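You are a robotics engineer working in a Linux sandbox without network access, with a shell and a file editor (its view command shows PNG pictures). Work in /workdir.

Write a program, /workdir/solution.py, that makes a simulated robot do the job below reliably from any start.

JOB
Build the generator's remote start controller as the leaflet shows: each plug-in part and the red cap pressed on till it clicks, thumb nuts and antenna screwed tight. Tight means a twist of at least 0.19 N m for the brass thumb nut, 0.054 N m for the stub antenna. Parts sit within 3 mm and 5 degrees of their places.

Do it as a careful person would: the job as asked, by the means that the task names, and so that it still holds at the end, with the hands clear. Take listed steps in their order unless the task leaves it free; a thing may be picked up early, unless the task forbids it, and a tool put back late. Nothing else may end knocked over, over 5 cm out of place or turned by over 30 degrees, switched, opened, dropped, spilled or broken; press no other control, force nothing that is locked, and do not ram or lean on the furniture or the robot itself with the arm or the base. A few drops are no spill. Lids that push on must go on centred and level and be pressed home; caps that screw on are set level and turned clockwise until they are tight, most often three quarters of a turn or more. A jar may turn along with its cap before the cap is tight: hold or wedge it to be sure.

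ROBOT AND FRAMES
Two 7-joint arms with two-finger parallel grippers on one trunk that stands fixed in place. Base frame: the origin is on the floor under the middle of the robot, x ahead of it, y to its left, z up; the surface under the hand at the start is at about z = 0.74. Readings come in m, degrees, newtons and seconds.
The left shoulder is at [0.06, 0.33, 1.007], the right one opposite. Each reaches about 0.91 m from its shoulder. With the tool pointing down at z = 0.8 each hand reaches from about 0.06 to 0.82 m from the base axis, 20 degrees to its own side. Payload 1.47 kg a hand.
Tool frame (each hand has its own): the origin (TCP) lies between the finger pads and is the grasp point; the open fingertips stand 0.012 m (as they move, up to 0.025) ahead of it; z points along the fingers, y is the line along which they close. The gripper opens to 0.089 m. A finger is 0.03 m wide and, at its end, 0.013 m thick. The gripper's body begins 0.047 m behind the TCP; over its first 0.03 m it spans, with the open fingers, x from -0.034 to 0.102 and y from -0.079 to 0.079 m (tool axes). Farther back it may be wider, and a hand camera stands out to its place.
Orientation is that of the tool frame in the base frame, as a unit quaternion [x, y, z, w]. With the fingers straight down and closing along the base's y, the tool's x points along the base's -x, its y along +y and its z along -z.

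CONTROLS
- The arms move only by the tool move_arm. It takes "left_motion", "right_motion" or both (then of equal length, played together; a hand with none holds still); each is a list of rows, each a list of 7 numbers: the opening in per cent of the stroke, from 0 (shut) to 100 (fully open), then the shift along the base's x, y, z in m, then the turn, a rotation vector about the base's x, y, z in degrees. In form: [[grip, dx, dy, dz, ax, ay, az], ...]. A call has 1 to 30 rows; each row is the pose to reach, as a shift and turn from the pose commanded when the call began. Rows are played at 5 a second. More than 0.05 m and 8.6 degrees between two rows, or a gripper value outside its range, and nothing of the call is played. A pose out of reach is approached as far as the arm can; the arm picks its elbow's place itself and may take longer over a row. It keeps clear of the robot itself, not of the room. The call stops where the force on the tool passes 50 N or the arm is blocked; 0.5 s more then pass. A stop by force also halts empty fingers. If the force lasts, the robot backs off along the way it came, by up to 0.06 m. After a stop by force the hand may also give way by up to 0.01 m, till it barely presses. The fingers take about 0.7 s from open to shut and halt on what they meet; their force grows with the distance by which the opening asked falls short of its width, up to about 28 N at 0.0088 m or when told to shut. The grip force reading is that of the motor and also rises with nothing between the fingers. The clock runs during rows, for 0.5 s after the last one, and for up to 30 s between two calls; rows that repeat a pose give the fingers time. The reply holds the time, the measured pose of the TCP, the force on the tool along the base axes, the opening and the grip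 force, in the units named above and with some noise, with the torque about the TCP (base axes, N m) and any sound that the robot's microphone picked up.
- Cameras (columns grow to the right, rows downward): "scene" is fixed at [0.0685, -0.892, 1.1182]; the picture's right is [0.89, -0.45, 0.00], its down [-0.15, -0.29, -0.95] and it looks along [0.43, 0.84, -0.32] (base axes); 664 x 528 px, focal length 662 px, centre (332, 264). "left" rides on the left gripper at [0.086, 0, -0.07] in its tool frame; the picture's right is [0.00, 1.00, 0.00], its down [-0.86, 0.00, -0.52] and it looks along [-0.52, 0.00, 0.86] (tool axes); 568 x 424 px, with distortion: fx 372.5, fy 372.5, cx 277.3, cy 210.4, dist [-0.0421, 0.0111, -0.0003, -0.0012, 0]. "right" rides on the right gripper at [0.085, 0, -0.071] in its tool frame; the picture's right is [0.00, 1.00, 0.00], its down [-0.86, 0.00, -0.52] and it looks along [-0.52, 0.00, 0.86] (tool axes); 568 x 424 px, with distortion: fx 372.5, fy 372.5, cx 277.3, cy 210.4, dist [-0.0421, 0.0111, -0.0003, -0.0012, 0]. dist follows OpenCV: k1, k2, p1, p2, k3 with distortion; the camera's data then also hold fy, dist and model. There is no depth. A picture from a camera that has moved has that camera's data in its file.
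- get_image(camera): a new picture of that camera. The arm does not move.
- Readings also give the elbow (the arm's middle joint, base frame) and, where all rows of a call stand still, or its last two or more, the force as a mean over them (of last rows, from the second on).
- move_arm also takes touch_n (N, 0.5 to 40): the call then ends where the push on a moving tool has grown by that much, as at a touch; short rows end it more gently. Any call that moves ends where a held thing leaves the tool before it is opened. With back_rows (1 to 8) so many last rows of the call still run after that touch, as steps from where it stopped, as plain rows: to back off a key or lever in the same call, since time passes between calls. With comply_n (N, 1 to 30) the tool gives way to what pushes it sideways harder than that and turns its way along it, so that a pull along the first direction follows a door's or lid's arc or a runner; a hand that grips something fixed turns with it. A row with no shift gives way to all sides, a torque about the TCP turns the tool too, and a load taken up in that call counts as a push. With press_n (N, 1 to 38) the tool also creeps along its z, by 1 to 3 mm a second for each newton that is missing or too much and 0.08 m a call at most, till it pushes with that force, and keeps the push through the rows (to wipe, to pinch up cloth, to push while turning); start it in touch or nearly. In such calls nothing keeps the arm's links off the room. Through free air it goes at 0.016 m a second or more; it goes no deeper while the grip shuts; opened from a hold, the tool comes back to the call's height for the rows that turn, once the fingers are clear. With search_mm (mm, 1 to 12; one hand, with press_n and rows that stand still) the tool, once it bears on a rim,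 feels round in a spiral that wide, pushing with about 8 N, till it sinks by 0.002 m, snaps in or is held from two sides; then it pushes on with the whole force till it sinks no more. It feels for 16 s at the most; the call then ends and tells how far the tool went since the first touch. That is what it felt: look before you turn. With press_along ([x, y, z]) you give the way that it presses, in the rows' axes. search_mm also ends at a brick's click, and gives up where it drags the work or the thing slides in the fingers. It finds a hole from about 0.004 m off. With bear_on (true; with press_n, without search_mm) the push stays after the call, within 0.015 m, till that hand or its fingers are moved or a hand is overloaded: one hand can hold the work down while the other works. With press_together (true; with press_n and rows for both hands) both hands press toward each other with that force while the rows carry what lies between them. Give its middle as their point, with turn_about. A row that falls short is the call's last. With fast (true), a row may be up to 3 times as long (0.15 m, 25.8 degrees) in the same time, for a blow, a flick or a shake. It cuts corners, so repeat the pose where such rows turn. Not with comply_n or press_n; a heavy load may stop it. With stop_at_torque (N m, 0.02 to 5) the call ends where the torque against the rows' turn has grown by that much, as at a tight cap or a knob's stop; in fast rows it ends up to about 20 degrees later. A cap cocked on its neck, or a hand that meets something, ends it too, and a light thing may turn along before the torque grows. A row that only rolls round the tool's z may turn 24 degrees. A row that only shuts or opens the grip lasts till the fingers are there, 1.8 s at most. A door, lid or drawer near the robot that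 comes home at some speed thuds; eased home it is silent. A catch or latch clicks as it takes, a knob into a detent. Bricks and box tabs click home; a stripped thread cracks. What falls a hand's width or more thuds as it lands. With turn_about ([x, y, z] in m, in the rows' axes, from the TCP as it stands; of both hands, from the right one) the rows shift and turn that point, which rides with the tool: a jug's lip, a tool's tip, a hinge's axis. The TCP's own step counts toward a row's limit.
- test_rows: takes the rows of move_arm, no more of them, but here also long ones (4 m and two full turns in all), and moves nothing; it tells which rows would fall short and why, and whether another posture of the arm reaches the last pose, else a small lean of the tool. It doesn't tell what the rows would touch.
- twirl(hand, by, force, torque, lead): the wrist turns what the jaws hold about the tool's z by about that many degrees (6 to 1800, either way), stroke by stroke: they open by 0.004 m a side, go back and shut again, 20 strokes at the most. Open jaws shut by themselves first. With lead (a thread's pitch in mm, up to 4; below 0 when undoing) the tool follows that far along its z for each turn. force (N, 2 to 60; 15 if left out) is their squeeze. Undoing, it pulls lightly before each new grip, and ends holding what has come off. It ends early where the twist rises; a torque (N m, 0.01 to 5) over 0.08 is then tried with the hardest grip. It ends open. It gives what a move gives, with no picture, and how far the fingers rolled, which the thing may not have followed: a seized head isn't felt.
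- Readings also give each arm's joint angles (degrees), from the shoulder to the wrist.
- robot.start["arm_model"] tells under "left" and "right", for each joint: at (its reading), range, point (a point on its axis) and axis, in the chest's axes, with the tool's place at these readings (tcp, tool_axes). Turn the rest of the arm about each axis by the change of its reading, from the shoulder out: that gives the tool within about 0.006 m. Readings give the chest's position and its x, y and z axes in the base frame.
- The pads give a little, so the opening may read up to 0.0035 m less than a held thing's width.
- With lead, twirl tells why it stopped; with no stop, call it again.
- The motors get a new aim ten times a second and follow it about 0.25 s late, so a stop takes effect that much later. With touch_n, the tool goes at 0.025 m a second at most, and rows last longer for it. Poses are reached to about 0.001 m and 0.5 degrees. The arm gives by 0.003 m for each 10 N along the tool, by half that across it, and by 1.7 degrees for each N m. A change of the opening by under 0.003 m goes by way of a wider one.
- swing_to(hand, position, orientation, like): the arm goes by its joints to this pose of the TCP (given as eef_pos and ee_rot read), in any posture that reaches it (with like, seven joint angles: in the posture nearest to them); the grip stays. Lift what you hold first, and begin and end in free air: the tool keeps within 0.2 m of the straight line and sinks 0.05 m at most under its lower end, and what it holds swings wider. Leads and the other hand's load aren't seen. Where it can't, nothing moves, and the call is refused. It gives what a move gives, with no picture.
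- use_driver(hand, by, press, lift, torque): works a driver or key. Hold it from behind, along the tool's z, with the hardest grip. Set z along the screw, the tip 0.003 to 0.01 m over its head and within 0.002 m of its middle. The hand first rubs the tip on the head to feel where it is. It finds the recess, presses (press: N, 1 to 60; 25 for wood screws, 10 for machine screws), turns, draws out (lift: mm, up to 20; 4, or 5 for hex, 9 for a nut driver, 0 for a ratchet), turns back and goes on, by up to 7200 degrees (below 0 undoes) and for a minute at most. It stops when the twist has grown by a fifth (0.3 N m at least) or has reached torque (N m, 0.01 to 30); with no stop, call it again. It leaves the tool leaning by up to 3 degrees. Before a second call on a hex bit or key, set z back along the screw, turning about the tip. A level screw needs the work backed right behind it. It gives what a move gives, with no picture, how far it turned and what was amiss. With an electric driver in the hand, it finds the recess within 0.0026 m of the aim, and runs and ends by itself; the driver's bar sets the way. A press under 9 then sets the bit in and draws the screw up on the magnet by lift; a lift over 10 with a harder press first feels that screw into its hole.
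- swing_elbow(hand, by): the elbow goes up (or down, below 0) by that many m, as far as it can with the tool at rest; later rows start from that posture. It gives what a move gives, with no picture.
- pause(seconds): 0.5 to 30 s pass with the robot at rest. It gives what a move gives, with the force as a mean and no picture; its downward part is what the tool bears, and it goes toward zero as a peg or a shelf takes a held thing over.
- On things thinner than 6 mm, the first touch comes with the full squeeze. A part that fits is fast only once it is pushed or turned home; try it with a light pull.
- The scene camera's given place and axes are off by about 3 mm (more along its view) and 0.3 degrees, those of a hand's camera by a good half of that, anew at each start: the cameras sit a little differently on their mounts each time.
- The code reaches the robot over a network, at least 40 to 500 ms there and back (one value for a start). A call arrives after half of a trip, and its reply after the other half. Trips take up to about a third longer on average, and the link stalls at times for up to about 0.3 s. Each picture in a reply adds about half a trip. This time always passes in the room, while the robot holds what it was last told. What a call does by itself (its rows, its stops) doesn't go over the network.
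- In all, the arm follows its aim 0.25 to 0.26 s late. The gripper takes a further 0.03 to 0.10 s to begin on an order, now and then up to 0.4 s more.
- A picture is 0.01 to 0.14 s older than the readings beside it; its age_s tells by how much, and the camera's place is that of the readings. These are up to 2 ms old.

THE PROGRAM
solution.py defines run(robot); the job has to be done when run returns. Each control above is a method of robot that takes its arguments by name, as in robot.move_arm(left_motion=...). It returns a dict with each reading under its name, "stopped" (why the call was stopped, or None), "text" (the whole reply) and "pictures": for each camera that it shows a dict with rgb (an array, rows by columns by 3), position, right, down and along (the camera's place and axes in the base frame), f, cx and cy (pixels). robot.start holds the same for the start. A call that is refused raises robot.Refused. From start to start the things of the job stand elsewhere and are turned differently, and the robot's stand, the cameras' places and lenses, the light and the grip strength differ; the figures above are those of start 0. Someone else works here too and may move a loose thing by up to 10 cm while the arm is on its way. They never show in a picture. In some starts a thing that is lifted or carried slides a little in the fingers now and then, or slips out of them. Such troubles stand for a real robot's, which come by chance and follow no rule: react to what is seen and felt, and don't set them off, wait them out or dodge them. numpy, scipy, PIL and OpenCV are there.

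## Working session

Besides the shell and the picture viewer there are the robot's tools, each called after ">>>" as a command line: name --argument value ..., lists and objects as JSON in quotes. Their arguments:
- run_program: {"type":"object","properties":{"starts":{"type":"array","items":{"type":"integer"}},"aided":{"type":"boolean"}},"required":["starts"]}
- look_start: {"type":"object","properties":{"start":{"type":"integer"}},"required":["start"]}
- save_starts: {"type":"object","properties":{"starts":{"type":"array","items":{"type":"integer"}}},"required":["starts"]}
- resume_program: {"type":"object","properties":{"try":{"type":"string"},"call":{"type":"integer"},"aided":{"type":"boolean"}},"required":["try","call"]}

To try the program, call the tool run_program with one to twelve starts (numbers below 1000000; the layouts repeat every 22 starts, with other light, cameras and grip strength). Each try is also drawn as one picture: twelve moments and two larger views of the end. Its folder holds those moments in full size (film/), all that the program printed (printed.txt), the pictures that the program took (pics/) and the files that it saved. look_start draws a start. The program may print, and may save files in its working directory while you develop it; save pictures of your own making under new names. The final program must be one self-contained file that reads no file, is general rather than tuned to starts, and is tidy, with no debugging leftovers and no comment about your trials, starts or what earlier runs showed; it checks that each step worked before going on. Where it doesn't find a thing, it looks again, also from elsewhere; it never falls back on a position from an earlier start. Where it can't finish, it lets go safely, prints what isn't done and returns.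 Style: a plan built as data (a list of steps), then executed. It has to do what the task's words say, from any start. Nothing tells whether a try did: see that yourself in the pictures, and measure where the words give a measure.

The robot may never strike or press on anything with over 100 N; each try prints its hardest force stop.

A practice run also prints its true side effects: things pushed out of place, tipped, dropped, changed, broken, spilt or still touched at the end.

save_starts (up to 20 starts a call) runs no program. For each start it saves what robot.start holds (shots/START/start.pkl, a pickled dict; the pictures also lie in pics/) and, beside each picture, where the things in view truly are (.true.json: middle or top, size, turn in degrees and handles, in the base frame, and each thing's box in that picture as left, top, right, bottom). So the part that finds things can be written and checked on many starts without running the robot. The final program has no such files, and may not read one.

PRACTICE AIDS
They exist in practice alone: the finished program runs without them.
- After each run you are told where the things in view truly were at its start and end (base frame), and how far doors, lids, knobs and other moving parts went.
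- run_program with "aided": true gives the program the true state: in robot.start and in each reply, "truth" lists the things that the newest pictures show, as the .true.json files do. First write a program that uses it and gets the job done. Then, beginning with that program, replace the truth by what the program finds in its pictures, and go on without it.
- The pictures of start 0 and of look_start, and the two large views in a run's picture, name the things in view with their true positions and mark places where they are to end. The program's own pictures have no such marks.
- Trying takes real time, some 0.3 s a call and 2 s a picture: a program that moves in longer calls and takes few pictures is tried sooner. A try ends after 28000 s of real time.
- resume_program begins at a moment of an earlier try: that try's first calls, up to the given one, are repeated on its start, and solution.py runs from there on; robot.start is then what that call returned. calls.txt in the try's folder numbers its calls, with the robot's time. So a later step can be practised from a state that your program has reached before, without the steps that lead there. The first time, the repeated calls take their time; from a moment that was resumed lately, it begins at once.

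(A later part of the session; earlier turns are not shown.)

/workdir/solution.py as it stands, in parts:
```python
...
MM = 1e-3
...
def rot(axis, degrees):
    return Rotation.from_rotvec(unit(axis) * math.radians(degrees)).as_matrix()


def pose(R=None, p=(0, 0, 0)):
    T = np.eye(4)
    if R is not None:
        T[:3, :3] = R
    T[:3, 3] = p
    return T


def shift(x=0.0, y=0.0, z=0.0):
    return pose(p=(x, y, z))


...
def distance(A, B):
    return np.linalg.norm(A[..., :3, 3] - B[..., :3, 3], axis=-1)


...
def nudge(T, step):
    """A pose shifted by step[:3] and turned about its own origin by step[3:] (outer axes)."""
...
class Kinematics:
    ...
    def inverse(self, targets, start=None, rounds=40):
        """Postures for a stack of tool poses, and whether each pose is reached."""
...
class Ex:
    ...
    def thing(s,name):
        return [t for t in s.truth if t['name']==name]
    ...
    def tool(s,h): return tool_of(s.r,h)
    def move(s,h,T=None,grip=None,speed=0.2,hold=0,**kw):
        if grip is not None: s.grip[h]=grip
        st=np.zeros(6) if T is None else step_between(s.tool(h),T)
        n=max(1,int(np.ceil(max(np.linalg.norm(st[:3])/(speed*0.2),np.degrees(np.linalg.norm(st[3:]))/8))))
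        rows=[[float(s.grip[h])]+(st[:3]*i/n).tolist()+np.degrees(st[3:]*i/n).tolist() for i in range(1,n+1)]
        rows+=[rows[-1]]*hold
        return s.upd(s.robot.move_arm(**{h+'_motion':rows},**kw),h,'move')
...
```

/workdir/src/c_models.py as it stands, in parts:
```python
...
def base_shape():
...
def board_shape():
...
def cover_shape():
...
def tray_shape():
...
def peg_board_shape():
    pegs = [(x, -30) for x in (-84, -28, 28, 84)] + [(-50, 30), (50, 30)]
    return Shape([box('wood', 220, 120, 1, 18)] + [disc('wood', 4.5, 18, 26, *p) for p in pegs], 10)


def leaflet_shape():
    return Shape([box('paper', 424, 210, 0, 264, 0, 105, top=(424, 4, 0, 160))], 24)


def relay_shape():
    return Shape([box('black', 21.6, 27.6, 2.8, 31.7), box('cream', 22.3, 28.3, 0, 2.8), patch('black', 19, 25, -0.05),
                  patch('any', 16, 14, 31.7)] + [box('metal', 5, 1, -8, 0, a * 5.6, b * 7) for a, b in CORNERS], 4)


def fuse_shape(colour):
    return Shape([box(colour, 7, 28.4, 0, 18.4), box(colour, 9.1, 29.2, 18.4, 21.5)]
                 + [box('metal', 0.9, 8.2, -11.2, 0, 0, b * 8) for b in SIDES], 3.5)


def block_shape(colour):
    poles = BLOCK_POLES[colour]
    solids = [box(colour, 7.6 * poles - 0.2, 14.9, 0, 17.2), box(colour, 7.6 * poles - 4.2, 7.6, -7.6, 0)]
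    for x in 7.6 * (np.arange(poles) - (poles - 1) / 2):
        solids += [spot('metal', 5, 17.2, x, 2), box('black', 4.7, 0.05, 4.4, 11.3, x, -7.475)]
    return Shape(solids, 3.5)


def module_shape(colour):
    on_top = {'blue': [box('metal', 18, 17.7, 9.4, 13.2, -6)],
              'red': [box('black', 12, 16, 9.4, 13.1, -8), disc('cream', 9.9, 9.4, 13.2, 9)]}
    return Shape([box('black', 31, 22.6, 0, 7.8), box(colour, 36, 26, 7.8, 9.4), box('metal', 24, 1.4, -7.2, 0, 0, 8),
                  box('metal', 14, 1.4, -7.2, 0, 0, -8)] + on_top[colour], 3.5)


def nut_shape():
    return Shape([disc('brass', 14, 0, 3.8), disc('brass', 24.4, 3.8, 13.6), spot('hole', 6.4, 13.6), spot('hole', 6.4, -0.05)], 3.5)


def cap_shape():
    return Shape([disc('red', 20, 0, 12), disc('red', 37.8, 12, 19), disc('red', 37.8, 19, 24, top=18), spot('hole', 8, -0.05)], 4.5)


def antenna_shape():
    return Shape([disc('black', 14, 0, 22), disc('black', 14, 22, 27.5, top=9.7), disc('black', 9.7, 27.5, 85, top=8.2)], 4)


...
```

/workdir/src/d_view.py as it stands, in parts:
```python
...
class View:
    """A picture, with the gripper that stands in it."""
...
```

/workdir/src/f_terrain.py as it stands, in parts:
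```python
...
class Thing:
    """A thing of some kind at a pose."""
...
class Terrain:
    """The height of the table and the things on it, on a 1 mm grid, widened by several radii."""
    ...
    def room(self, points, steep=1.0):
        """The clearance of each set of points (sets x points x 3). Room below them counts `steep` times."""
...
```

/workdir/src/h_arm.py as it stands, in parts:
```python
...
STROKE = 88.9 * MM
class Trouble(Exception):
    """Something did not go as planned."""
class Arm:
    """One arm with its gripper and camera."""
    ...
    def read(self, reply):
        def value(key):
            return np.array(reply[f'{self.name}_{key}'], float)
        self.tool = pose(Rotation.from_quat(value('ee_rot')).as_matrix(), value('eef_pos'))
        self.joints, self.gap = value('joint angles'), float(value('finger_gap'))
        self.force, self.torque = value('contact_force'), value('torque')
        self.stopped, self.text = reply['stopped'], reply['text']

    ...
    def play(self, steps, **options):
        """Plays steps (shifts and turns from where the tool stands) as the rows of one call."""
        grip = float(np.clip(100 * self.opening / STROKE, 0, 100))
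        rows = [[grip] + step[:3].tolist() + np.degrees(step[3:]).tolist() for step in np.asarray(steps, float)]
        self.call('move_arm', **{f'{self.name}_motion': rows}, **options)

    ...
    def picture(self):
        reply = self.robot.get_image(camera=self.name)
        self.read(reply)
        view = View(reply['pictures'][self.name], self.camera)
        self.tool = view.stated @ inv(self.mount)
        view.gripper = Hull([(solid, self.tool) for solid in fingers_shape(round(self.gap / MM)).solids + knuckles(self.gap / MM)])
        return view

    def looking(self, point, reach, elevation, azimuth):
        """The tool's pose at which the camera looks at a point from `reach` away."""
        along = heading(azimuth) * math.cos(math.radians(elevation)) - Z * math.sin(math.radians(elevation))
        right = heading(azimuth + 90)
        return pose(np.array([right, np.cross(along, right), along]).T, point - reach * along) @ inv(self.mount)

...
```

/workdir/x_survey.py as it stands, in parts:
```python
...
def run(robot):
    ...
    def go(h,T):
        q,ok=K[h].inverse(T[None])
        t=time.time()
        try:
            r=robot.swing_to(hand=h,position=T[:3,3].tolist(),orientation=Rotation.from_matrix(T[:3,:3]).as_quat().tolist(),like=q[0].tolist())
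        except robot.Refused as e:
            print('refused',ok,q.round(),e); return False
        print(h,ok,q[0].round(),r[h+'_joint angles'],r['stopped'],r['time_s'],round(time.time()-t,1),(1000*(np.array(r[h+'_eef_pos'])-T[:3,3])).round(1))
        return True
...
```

```bash
cd /workdir && cat > src/e_kinds.py <<'E'

# ---------------------------------------------------------------- kinds of things

class Kind:
    def __init__(self, name, shape):
        self.name, self.shape = name, shape


BASE, TRAY = Kind('base', base_shape()), Kind('tray', tray_shape())
PEG_BOARD, LEAFLET = Kind('peg board', peg_board_shape()), Kind('leaflet', leaflet_shape())
BOARD = Kind('circuit board', board_shape())
COVER = Kind('clear cover', cover_shape())
FUSES = {c: Kind(f'{c} blade fuse', fuse_shape(c)) for c in FUSE_X}
BLOCKS = {c: Kind(f'{c} terminal block', block_shape(c)) for c in BLOCK_X}
MODULES = {c: Kind(f'{c} {use} module', module_shape(c)) for c, use in (('blue', 'wireless'), ('red', 'timer'))}
RELAY = Kind('cube relay', relay_shape())
NUT = Kind('brass thumb nut', nut_shape())
CAP = Kind('red mushroom cap', cap_shape())
ANTENNA = Kind('stub antenna', antenna_shape())
E
cat > src/k_station.py <<'E'

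# ---------------------------------------------------------------- getting about

class Station:
    """The robot's two arms and what it knows of the table."""
    RISES = (0, 0.03, 0.06, 0.1, 0.15, 0.21)
    SWING_ROOM = 13 * MM

    def __init__(self, robot):
        self.arms = self.left, self.right = [Arm(robot, name) for name in ('left', 'right')]
        self.table = 0.74
        self.things = []
        self.mapped = None, None

    def lying(self, *without):
        """The things that no hand holds."""
        return [thing for thing in self.things if thing not in without and all(thing is not arm.load for arm in self.arms)]

    def terrain(self, *without):
        things = self.lying(*without)
        state = [self.table] + [(thing.name, thing.T.tobytes()) for thing in things]
        if state != self.mapped[0]:
            self.mapped = state, Terrain(self.table, things)
        return self.mapped[1]

    def ladder(self, arm, T, joints):
        """The poses straight above one that the arm reaches: each with its rise and posture."""
        poses = np.array([shift(z=rise) @ T for rise in self.RISES])
        postures, reached = arm.kinematics.inverse(poses, joints, rounds=15)
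        return [rung for rung, ok in zip(zip(self.RISES, poses, postures), reached) if ok] or [(0, T, joints)]

    def route(self, arm, target, joints):
        """The lowest two poses, over the tool and over the target, between which the arm swings clear."""
        pairs = itertools.product(self.ladder(arm, arm.tool, arm.joints), self.ladder(arm, target, joints))
        for start, end in sorted(pairs, key=lambda pair: pair[0][0] + pair[1][0]):
            count = 4 + int(np.abs(end[2] - start[2]).max() / 3)
            if arm.room(self.terrain(), np.linspace(start[2], end[2], count)).min() >= self.SWING_ROOM:
                return start, end
        return None

    def travel(self, arm, target, joints=None):
        """Brings the tool to a pose in free air, over whatever is in the way."""
        self.park(self.right if arm is self.left else self.left)
        if joints is None:
            (joints,), (reached,) = arm.kinematics.inverse(target[None])
            if not reached:
                raise Trouble('a place is out of reach')
        if not self.route(arm, target, joints):
            self.park(arm)
        self.swing(arm, target, joints)

    def swing(self, arm, target, joints):
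        route = self.route(arm, target, joints)
        if not route:
            raise Trouble('there is no clear way')
        (rise, above, _), (drop, over, posture) = route
        if rise:
            arm.move(above)
        arm.swing(over, posture)
        if drop and not arm.stopped:
            arm.move(target)
        if arm.stopped or distance(arm.tool, target) > 5 * MM:
            raise Trouble(f'the {arm.name} arm did not get where it was sent')

    def park(self, arm):
        """Takes an arm up and to its own side."""
        rest = pose(rot(Z, -20 * arm.side) @ rot(Y, 180), (0.3, 0.45 * arm.side, self.table + 0.3))
        if distance(arm.tool, rest) > 0.02:
            self.swing(arm, rest, arm.kinematics.inverse(rest[None])[0][0])

    def look_from(self, arm, poses):
        """A picture from the first of the tool's poses that is clear and within reach."""
        poses = np.array(poses)
        postures, reached = arm.kinematics.inverse(poses)
        usable = np.flatnonzero(reached & (arm.room(self.terrain(), postures) >= self.SWING_ROOM))
        if not len(usable):
            return None
        self.travel(arm, poses[usable[0]], postures[usable[0]])
        arm.play(np.zeros((1, 6)))
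        return arm.picture()

    def look_at(self, arm, point, reach, elevation, azimuth):
        """A picture of a point, from as near the given direction as can be."""
        changes = itertools.product((0, -10, 10, -20, 20), (0, -15, 15, -30, 30, -50, 50), (0, 0.04, 0.08))
        changes = sorted(changes, key=lambda c: abs(c[0]) + abs(c[1]) / 2 + 300 * c[2])
        return self.look_from(arm, [arm.looking(point, reach + far, min(elevation + up, 85), azimuth + aside) for up, aside, far in changes])
E
cat > x_dev.py <<'E'

# ======================= development harness
import time,json,os,pickle,traceback
cv2.setNumThreads(1)
LOG=open('log.txt','w')
T0=time.time()
def log(*a):
    print(*a,file=LOG,flush=True)
np.set_printoptions(precision=4,suppress=True,linewidth=200)
START=int(os.getcwd().split('start')[-1].split('_')[0]) if 'start' in os.getcwd() else 0
KINDS={k.name:k for k in [BOARD,COVER,RELAY,NUT,CAP,ANTENNA,*FUSES.values(),*BLOCKS.values(),*MODULES.values()]}
class Spy:
    """logs every call"""
    def __init__(s,robot):
        s.robot=robot; s.Refused=robot.Refused; s.start=robot.start; s.n=0; s.truths=[]; s.truth=robot.start.get('truth'); s.pics=[]; s.last=robot.start
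    def __getattr__(s,name):
        f=getattr(s.robot,name)
        def g(**kw):
            s.n+=1
            h=kw.get('hand') or kw.get('camera') or ('left' if 'left_motion' in kw else 'right')
            if h=='scene': h='right'
            try: r=f(**kw)
            except s.Refused as e:
                log(s.n,name,'REFUSED',e); raise
            s.last=r
            extra=[l for l in r['text'].split('\n') if l.strip() and not l.startswith(('left_','right_','chest','time_s','left j','right j'))]
            opts={k:(np.round(v,3).tolist() if not isinstance(v,(str,bool)) else v) for k,v in kw.items() if 'motion' not in k and k not in('hand','camera','position','orientation','like')}
            rows=kw.get(h+'_motion')
            if rows: opts['n']=len(rows); opts['to']=[round(rows[-1][0])]+np.round(np.array(rows[-1][1:])*[1e3,1e3,1e3,1,1,1],1).tolist()
            if name=='get_image':
                log(s.n,'pic',h[0],r['time_s'])
                s.pics.append((s.n,h,r[h+'_finger_gap']))
                if r.get('truth') is not None: s.truth=r['truth']; s.truths.append((s.n,r['truth']))
            else:
                log(s.n,name[:5],h[0],r['time_s'],opts or '','p',(np.array(r[h+'_eef_pos'])*1e3).round(1).tolist(),'F',list(r[h+'_contact_force']),'T',list(r[h+'_torque']),'g',round(r[h+'_finger_gap']*1e3,1),r[h+'_grasp_force'],*([r['stopped']] if r['stopped'] else []),*extra)
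            return r
        return g
def saved_truth():
    th={}
    for c in ['scene','left','right']:
        for t in json.load(open(f'/workdir/shots/{START%22}/pics/000_{c}.true.json'))['things']: th[(t['name'],tuple(t['centre']))]=t
    return list(th.values())
def rough_world(st):
    """things from the saved truth, upright guesses"""
    for t in saved_truth():
        k=KINDS[t['name']]
        R=rot(Z,t['yaw'])@rot(Y,t['tilt'])
        st.things.append(Thing(k,pose(R,t['centre'])@shift(*-k.shape.middle)))
    cover=[t for t in st.things if t.kind is COVER][0]
    c=cover.centre
    base=Thing(BASE,pose(rot(Z,-90),(c[0]-0.235,c[1],0.74)))
    st.things+=[base,Thing(LEAFLET,pose(rot(Z,-90),(c[0]+0.10,c[1],0.74))),Thing(TRAY,base.T@shift(0.32,0.01))]
    return base
E
cat > x_survey2.py <<'E'
def run(robot):
    spy=Spy(robot); st=Station(spy); base=rough_world(st)
    b=base.T[:3,3]
    out=[]
    for arm in (st.right,st.left):
        s=arm.side
        views=[((0,0,0.015),0.26,50,0),((0,0,0.015),0.25,48,-s*90),((0,0,0.015),0.26,65,-s*165),((0,0,0.015),0.27,62,s*50),
               ((-0.04,s*0.2,0),0.34,62,0),((0.19,s*0.2,0),0.34,60,0),((0.19,s*0.42,0),0.34,60,0),((-0.04,s*0.42,0),0.34,62,0),
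               ((0.0,s*0.36,0),0.34,58,-s*90),((0.2,s*0.3,0),0.33,55,-s*70),((0.16,0,0),0.28,60,-s*60)]
        for d,reach,el,az in views:
            try:
                v=st.look_at(arm,b+d,reach,el,az)
                if v is None: log('no view',d,az)
            except Trouble as e: log('TROUBLE',e)
    st.park(st.left)
    pickle.dump(dict(pics=spy.pics,truths=spy.truths,start={k:v for k,v in robot.start.items() if k!='pictures'}),open('data.pkl','wb'))
    log('cpu',time.process_time(),'real',time.time()-T0)
E
cat > mk.sh <<'E'
#!/bin/bash
cd /workdir
( echo "import os; os.environ['OMP_NUM_THREADS']=os.environ['OPENBLAS_NUM_THREADS']='1'"; cat src/[a-y]_*.py x_dev.py "$@" ) > solution.py
python3 -m py_compile solution.py && wc -l solution.py
E
chmod +x mk.sh; ./mk.sh x_survey2.py
```

```text
964 solution.py
```

>>> run_program --starts '[0,17]' --aided true

```text
start 0: the program crashed; ended at 10 s after 4 calls; force stops 0; side effects: none; picture: runs/008_start0/film.png
truly, at the start (base frame, m): circuit board middle [0.454, 0.464, 0.755], turned -179.0 degrees; clear cover middle [0.725, 0.062, 0.785], turned -87.0 degrees; cube relay middle [0.647, -0.394, 0.76], turned -2.0 degrees; cube relay middle [0.721, -0.15, 0.76], turned -165.0 degrees; cube relay middle [0.615, 0.061, 0.754], turned 87.0 degrees; cube relay middle [0.502, -0.438, 0.76], turned 30.0 degrees; yellow blade fuse middle [0.377, -0.125, 0.744], turned -155.0 degrees; green blade fuse middle [0.672, -0.228, 0.744], turned 120.0 degrees; red blade fuse middle [0.383, -0.293, 0.744], turned -179.0 degrees; blue blade fuse middle [0.468, -0.409, 0.744], turned -158.0 degrees; green terminal block middle [0.715, -0.227, 0.753], turned 114.0 degrees; orange terminal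 block middle [0.709, -0.306, 0.753], turned -39.0 degrees; blue wireless module middle [0.404, -0.443, 0.75], turned -158.0 degrees; red timer module middle [0.659, -0.346, 0.75], turned -101.0 degrees; stub antenna middle [0.669, 0.423, 0.8], turned -88.0 degrees; red mushroom cap middle [0.736, 0.469, 0.752], turned 96.0 degrees
truly, at the end (base frame, m): circuit board middle [0.454, 0.464, 0.755], turned -179.0 degrees; clear cover middle [0.725, 0.062, 0.785], turned -87.0 degrees; cube relay middle [0.647, -0.394, 0.76], turned -2.0 degrees; cube relay middle [0.721, -0.15, 0.76], turned -165.0 degrees; cube relay middle [0.615, 0.061, 0.754], turned 87.0 degrees; cube relay middle [0.502, -0.438, 0.76], turned 30.0 degrees; yellow blade fuse middle [0.377, -0.125, 0.744], turned -155.0 degrees; green blade fuse middle [0.672, -0.228, 0.744], turned 120.0 degrees; red blade fuse middle [0.383, -0.293, 0.744], turned -179.0 degrees; blue blade fuse middle [0.468, -0.409, 0.744], turned -158.0 degrees; green terminal block middle [0.715, -0.227, 0.753], turned 114.0 degrees; orange terminal block middle [0.709, -0.306, 0.753], turned -39.0 degrees; blue wireless module middle [0.404, -0.443, 0.75], turned -158.0 degrees; red timer module middle [0.659, -0.346, 0.75], turned -101.0 degrees; stub antenna middle [0.669, 0.423, 0.8], turned -88.0 degrees; red mushroom cap middle [0.736, 0.469, 0.752], turned 96.0 degrees
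Traceback (most recent call last):
  File "solution.py", line 959, in run
    v=st.look_at(arm,b+d,reach,el,az)
  File "solution.py", line 894, in look_at
    return self.look_from(arm, [arm.looking(point, reach + far, min(elevation + up, 85), azimuth + aside) for up, aside, far in changes])
           ~~~~~~~~~~~~~~^^^^^^^^^^^^^^^^^^^^^^^^^^^^^^^^^^^^^^^^^^^^^^^^^^^^^^^^^^^^^^^^^^^^^^^^^^^^^^^^^^^^^^^^^^^^^^^^^^^^^^^^^^^^^^^^
  File "solution.py", line 888, in look_from
    return arm.picture()
           ~~~~~~~~~~~^^
  File "solution.py", line 786, in picture
    reply = self.robot.get_image(camera=self.name)
  File "solution.py", line 925, in g
    log(s.n,'pic',h[0],r['time_s'])
                       ~^^^^^^^^^^
KeyError: 'time_s'

start 17: the program crashed; ended at 10 s after 4 calls; force stops 0; side effects: none; picture: runs/008_start17/film.png
truly, at the start (base frame, m): circuit board middle [0.312, 0.278, 0.755], turned -170.0 degrees; clear cover middle [0.565, 0.0, 0.785], turned -90.0 degrees; cube relay middle [0.31, -0.502, 0.76], turned 14.0 degrees; cube relay middle [0.342, -0.203, 0.76], turned -89.0 degrees; cube relay middle [0.587, -0.187, 0.76], turned 99.0 degrees; cube relay middle [0.242, -0.481, 0.76], turned 105.0 degrees; yellow blade fuse middle [0.225, -0.318, 0.744], turned 83.0 degrees; green blade fuse middle [0.416, -0.484, 0.744], turned -116.0 degrees; red blade fuse middle [0.573, -0.413, 0.744], turned 115.0 degrees; blue blade fuse middle [0.518, -0.286, 0.744], turned 39.0 degrees; green terminal block middle [0.504, -0.44, 0.753], turned 76.0 degrees; orange terminal block middle [0.224, -0.206, 0.753], turned 18.0 degrees; blue wireless module middle [0.584, -0.278, 0.75], turned 61.0 degrees; red timer module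 middle [0.273, -0.161, 0.762], turned 111.0 degrees; stub antenna middle [0.532, 0.369, 0.8], turned -89.0 degrees; red mushroom cap middle [0.498, 0.154, 0.752], turned 117.0 degrees
truly, at the end (base frame, m): circuit board middle [0.312, 0.278, 0.755], turned -170.0 degrees; clear cover middle [0.565, 0.0, 0.785], turned -90.0 degrees; cube relay middle [0.31, -0.502, 0.76], turned 14.0 degrees; cube relay middle [0.342, -0.203, 0.76], turned -89.0 degrees; cube relay middle [0.587, -0.187, 0.76], turned 99.0 degrees; cube relay middle [0.242, -0.481, 0.76], turned 105.0 degrees; yellow blade fuse middle [0.225, -0.318, 0.744], turned 83.0 degrees; green blade fuse middle [0.416, -0.484, 0.744], turned -116.0 degrees; red blade fuse middle [0.573, -0.413, 0.744], turned 115.0 degrees; blue blade fuse middle [0.518, -0.286, 0.744], turned 39.0 degrees; green terminal block middle [0.504, -0.44, 0.753], turned 76.0 degrees; orange terminal block middle [0.224, -0.206, 0.753], turned 18.0 degrees; blue wireless module middle [0.584, -0.278, 0.75], turned 61.0 degrees; red timer module middle [0.273, -0.161, 0.762], turned 111.0 degrees; stub antenna middle [0.532, 0.369, 0.8], turned -89.0 degrees; red mushroom cap middle [0.498, 0.154, 0.752], turned 117.0 degrees
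Traceback (most recent call last):
  File "solution.py", line 959, in run
    v=st.look_at(arm,b+d,reach,el,az)
  File "solution.py", line 894, in look_at
    return self.look_from(arm, [arm.looking(point, reach + far, min(elevation + up, 85), azimuth + aside) for up, aside, far in changes])
           ~~~~~~~~~~~~~~^^^^^^^^^^^^^^^^^^^^^^^^^^^^^^^^^^^^^^^^^^^^^^^^^^^^^^^^^^^^^^^^^^^^^^^^^^^^^^^^^^^^^^^^^^^^^^^^^^^^^^^^^^^^^^^^
  File "solution.py", line 888, in look_from
    return arm.picture()
           ~~~~~~~~~~~^^
  File "solution.py", line 786, in picture
    reply = self.robot.get_image(camera=self.name)
  File "solution.py", line 925, in g
    log(s.n,'pic',h[0],r['time_s'])
                       ~^^^^^^^^^^
KeyError: 'time_s'
```

```bash
cd /workdir && python3 - <<'E'
s=open('src/h_arm.py').read()
s=s.replace("""        reply = self.robot.get_image(camera=self.name)
        self.read(reply)
        view = View(reply['pictures'][self.name], self.camera)
""","""        view = View(self.robot.get_image(camera=self.name)['pictures'][self.name], self.camera)
""")
open('src/h_arm.py','w').write(s)
s=open('x_dev.py').read()
s=s.replace("            s.last=r\n","            if name!='get_image': s.last=r\n")
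s=s.replace("log(s.n,'pic',h[0],r['time_s'])","log(s.n,'pic',h[0])").replace("s.pics.append((s.n,h,r[h+'_finger_gap']))","s.pics.append((s.n,h,s.last[h+'_finger_gap']))")
open('x_dev.py','w').write(s)
E
./mk.sh x_survey2.py
cat > fake.py <<'E'
# a kinematic stand-in for the robot, to catch slips of the pen before a real try
import pickle,sys,os,numpy as np,runpy
st=int(sys.argv[1]); d=f'/tmp/fake_start{st}'; os.makedirs(d,exist_ok=True); os.chdir(d)
S=runpy.run_path('/workdir/solution.py'); globals().update({k:v for k,v in S.items() if not k.startswith('__')})
class Fake:
    class Refused(Exception): pass
    def __init__(s):
        s.start=pickle.load(open(f'/workdir/shots/{st}/start.pkl','rb')); s.a={h:Arm(s,h) for h in('left','right')}; s.t=0
    def rep(s):
        r=dict(stopped=None,text='',time_s=round(s.t,1))
        for h,a in s.a.items():
            r.update({h+'_eef_pos':a.tool[:3,3],h+'_ee_rot':Rotation.from_matrix(a.tool[:3,:3]).as_quat(),h+'_joint angles':a.joints,h+'_finger_gap':a.gap,h+'_contact_force':[0,0,0],h+'_torque':[0,0,0],h+'_grasp_force':0})
        return r
    def move_arm(s,left_motion=None,right_motion=None,**kw):
        for h,m in(('left',left_motion),('right',right_motion)):
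            if m:
                assert len(m)<=30
                a=s.a[h]; T0=a.tool
                for r in m:
                    a.tool=nudge(T0,np.r_[r[1:4],np.radians(r[4:])]); q,ok=a.kinematics.inverse(a.tool[None],a.joints,10); a.joints=q[0]
                a.gap=r[0]/100*STROKE; s.t+=0.2*len(m)+0.7
        return s.rep()
    def swing_to(s,hand,position,orientation,like):
        a=s.a[hand]; a.tool=pose(Rotation.from_quat(orientation).as_matrix(),position); s.t+=1.2+np.abs(a.joints-like).max()/50; a.joints=np.array(like); return s.rep()
    def get_image(s,camera):
        p=dict(s.start['pictures'][camera]); T=s.a[camera].tool@s.a[camera].mount
        p.update(position=T[:3,3],right=T[:3,0],down=T[:3,1],along=T[:3,2]); return dict(text='',pictures={camera:p})
S['run'](Fake())
E
python3 fake.py 17; cut -c1-150 /tmp/fake_start17/log.txt | grep -v "'n': 1, " | tail -60
```

```text
962 solution.py
1 swing l 6.2  p [300.0, 450.0, 1040.0] F [0, 0, 0] T [0, 0, 0] g 88.8 0
2 swing r 9.0  p [257.2, 0.3, 898.1] F [0, 0, 0] T [0, 0, 0] g 88.8 0
4 pic r
5 swing r 15.7  p [329.7, -71.0, 888.1] F [0, 0, 0] T [0, 0, 0] g 88.8 0
7 pic r
8 swing r 18.7  p [362.0, -8.8, 912.1] F [0, 0, 0] T [0, 0, 0] g 88.8 0
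10 pic r
11 swing r 23.7  p [300.6, 35.5, 919.0] F [0, 0, 0] T [0, 0, 0] g 88.8 0
13 pic r
14 swing r 27.4  p [213.8, -179.3, 965.8] F [0, 0, 0] T [0, 0, 0] g 88.8 0
16 pic r
17 swing r 30.5  p [436.2, -177.3, 962.9] F [0, 0, 0] T [0, 0, 0] g 88.8 0
19 pic r
20 swing r 38.8  p [433.2, -419.7, 962.9] F [0, 0, 0] T [0, 0, 0] g 88.8 0
22 pic r
23 swing r 42.1  p [211.0, -419.7, 965.8] F [0, 0, 0] T [0, 0, 0] g 88.8 0
25 pic r
26 swing r 45.5  p [329.7, -454.5, 959.7] F [0, 0, 0] T [0, 0, 0] g 88.8 0
28 pic r
29 swing r 48.7  p [495.5, -394.0, 946.3] F [0, 0, 0] T [0, 0, 0] g 88.8 0
31 pic r
32 swing r 52.1  p [461.4, -49.1, 910.9] F [0, 0, 0] T [0, 0, 0] g 88.8 0
34 pic r
35 swing r 55.8  p [300.0, -450.0, 1040.0] F [0, 0, 0] T [0, 0, 0] g 88.8 0
36 swing l 61.4  p [257.8, -0.7, 898.5] F [0, 0, 0] T [0, 0, 0] g 88.8 0
38 pic l
39 swing l 68.1  p [329.3, 70.4, 888.5] F [0, 0, 0] T [0, 0, 0] g 88.8 0
41 pic l
42 swing l 71.1  p [361.3, 9.1, 912.3] F [0, 0, 0] T [0, 0, 0] g 88.8 0
44 pic l
45 swing l 76.1  p [301.3, -35.2, 919.2] F [0, 0, 0] T [0, 0, 0] g 88.8 0
47 pic l
48 swing l 83.0  p [214.2, 219.6, 966.0] F [0, 0, 0] T [0, 0, 0] g 88.8 0
50 pic l
51 swing l 91.3  p [437.0, 177.1, 963.1] F [0, 0, 0] T [0, 0, 0] g 88.8 0
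53 pic l
54 swing l 99.6  p [433.9, 419.3, 963.1] F [0, 0, 0] T [0, 0, 0] g 88.8 0
56 pic l
57 swing l 102.9  p [211.7, 419.3, 966.0] F [0, 0, 0] T [0, 0, 0] g 88.8 0
59 pic l
60 swing l 106.3  p [329.3, 453.9, 960.0] F [0, 0, 0] T [0, 0, 0] g 88.8 0
62 pic l
63 swing l 109.5  p [495.3, 393.3, 946.6] F [0, 0, 0] T [0, 0, 0] g 88.8 0
65 pic l
66 swing l 112.9  p [461.4, 48.3, 911.2] F [0, 0, 0] T [0, 0, 0] g 88.8 0
68 pic l
69 swing l 116.6  p [300.0, 450.0, 1040.0] F [0, 0, 0] T [0, 0, 0] g 88.8 0
cpu 4.724537035 real 4.017960548400879
```

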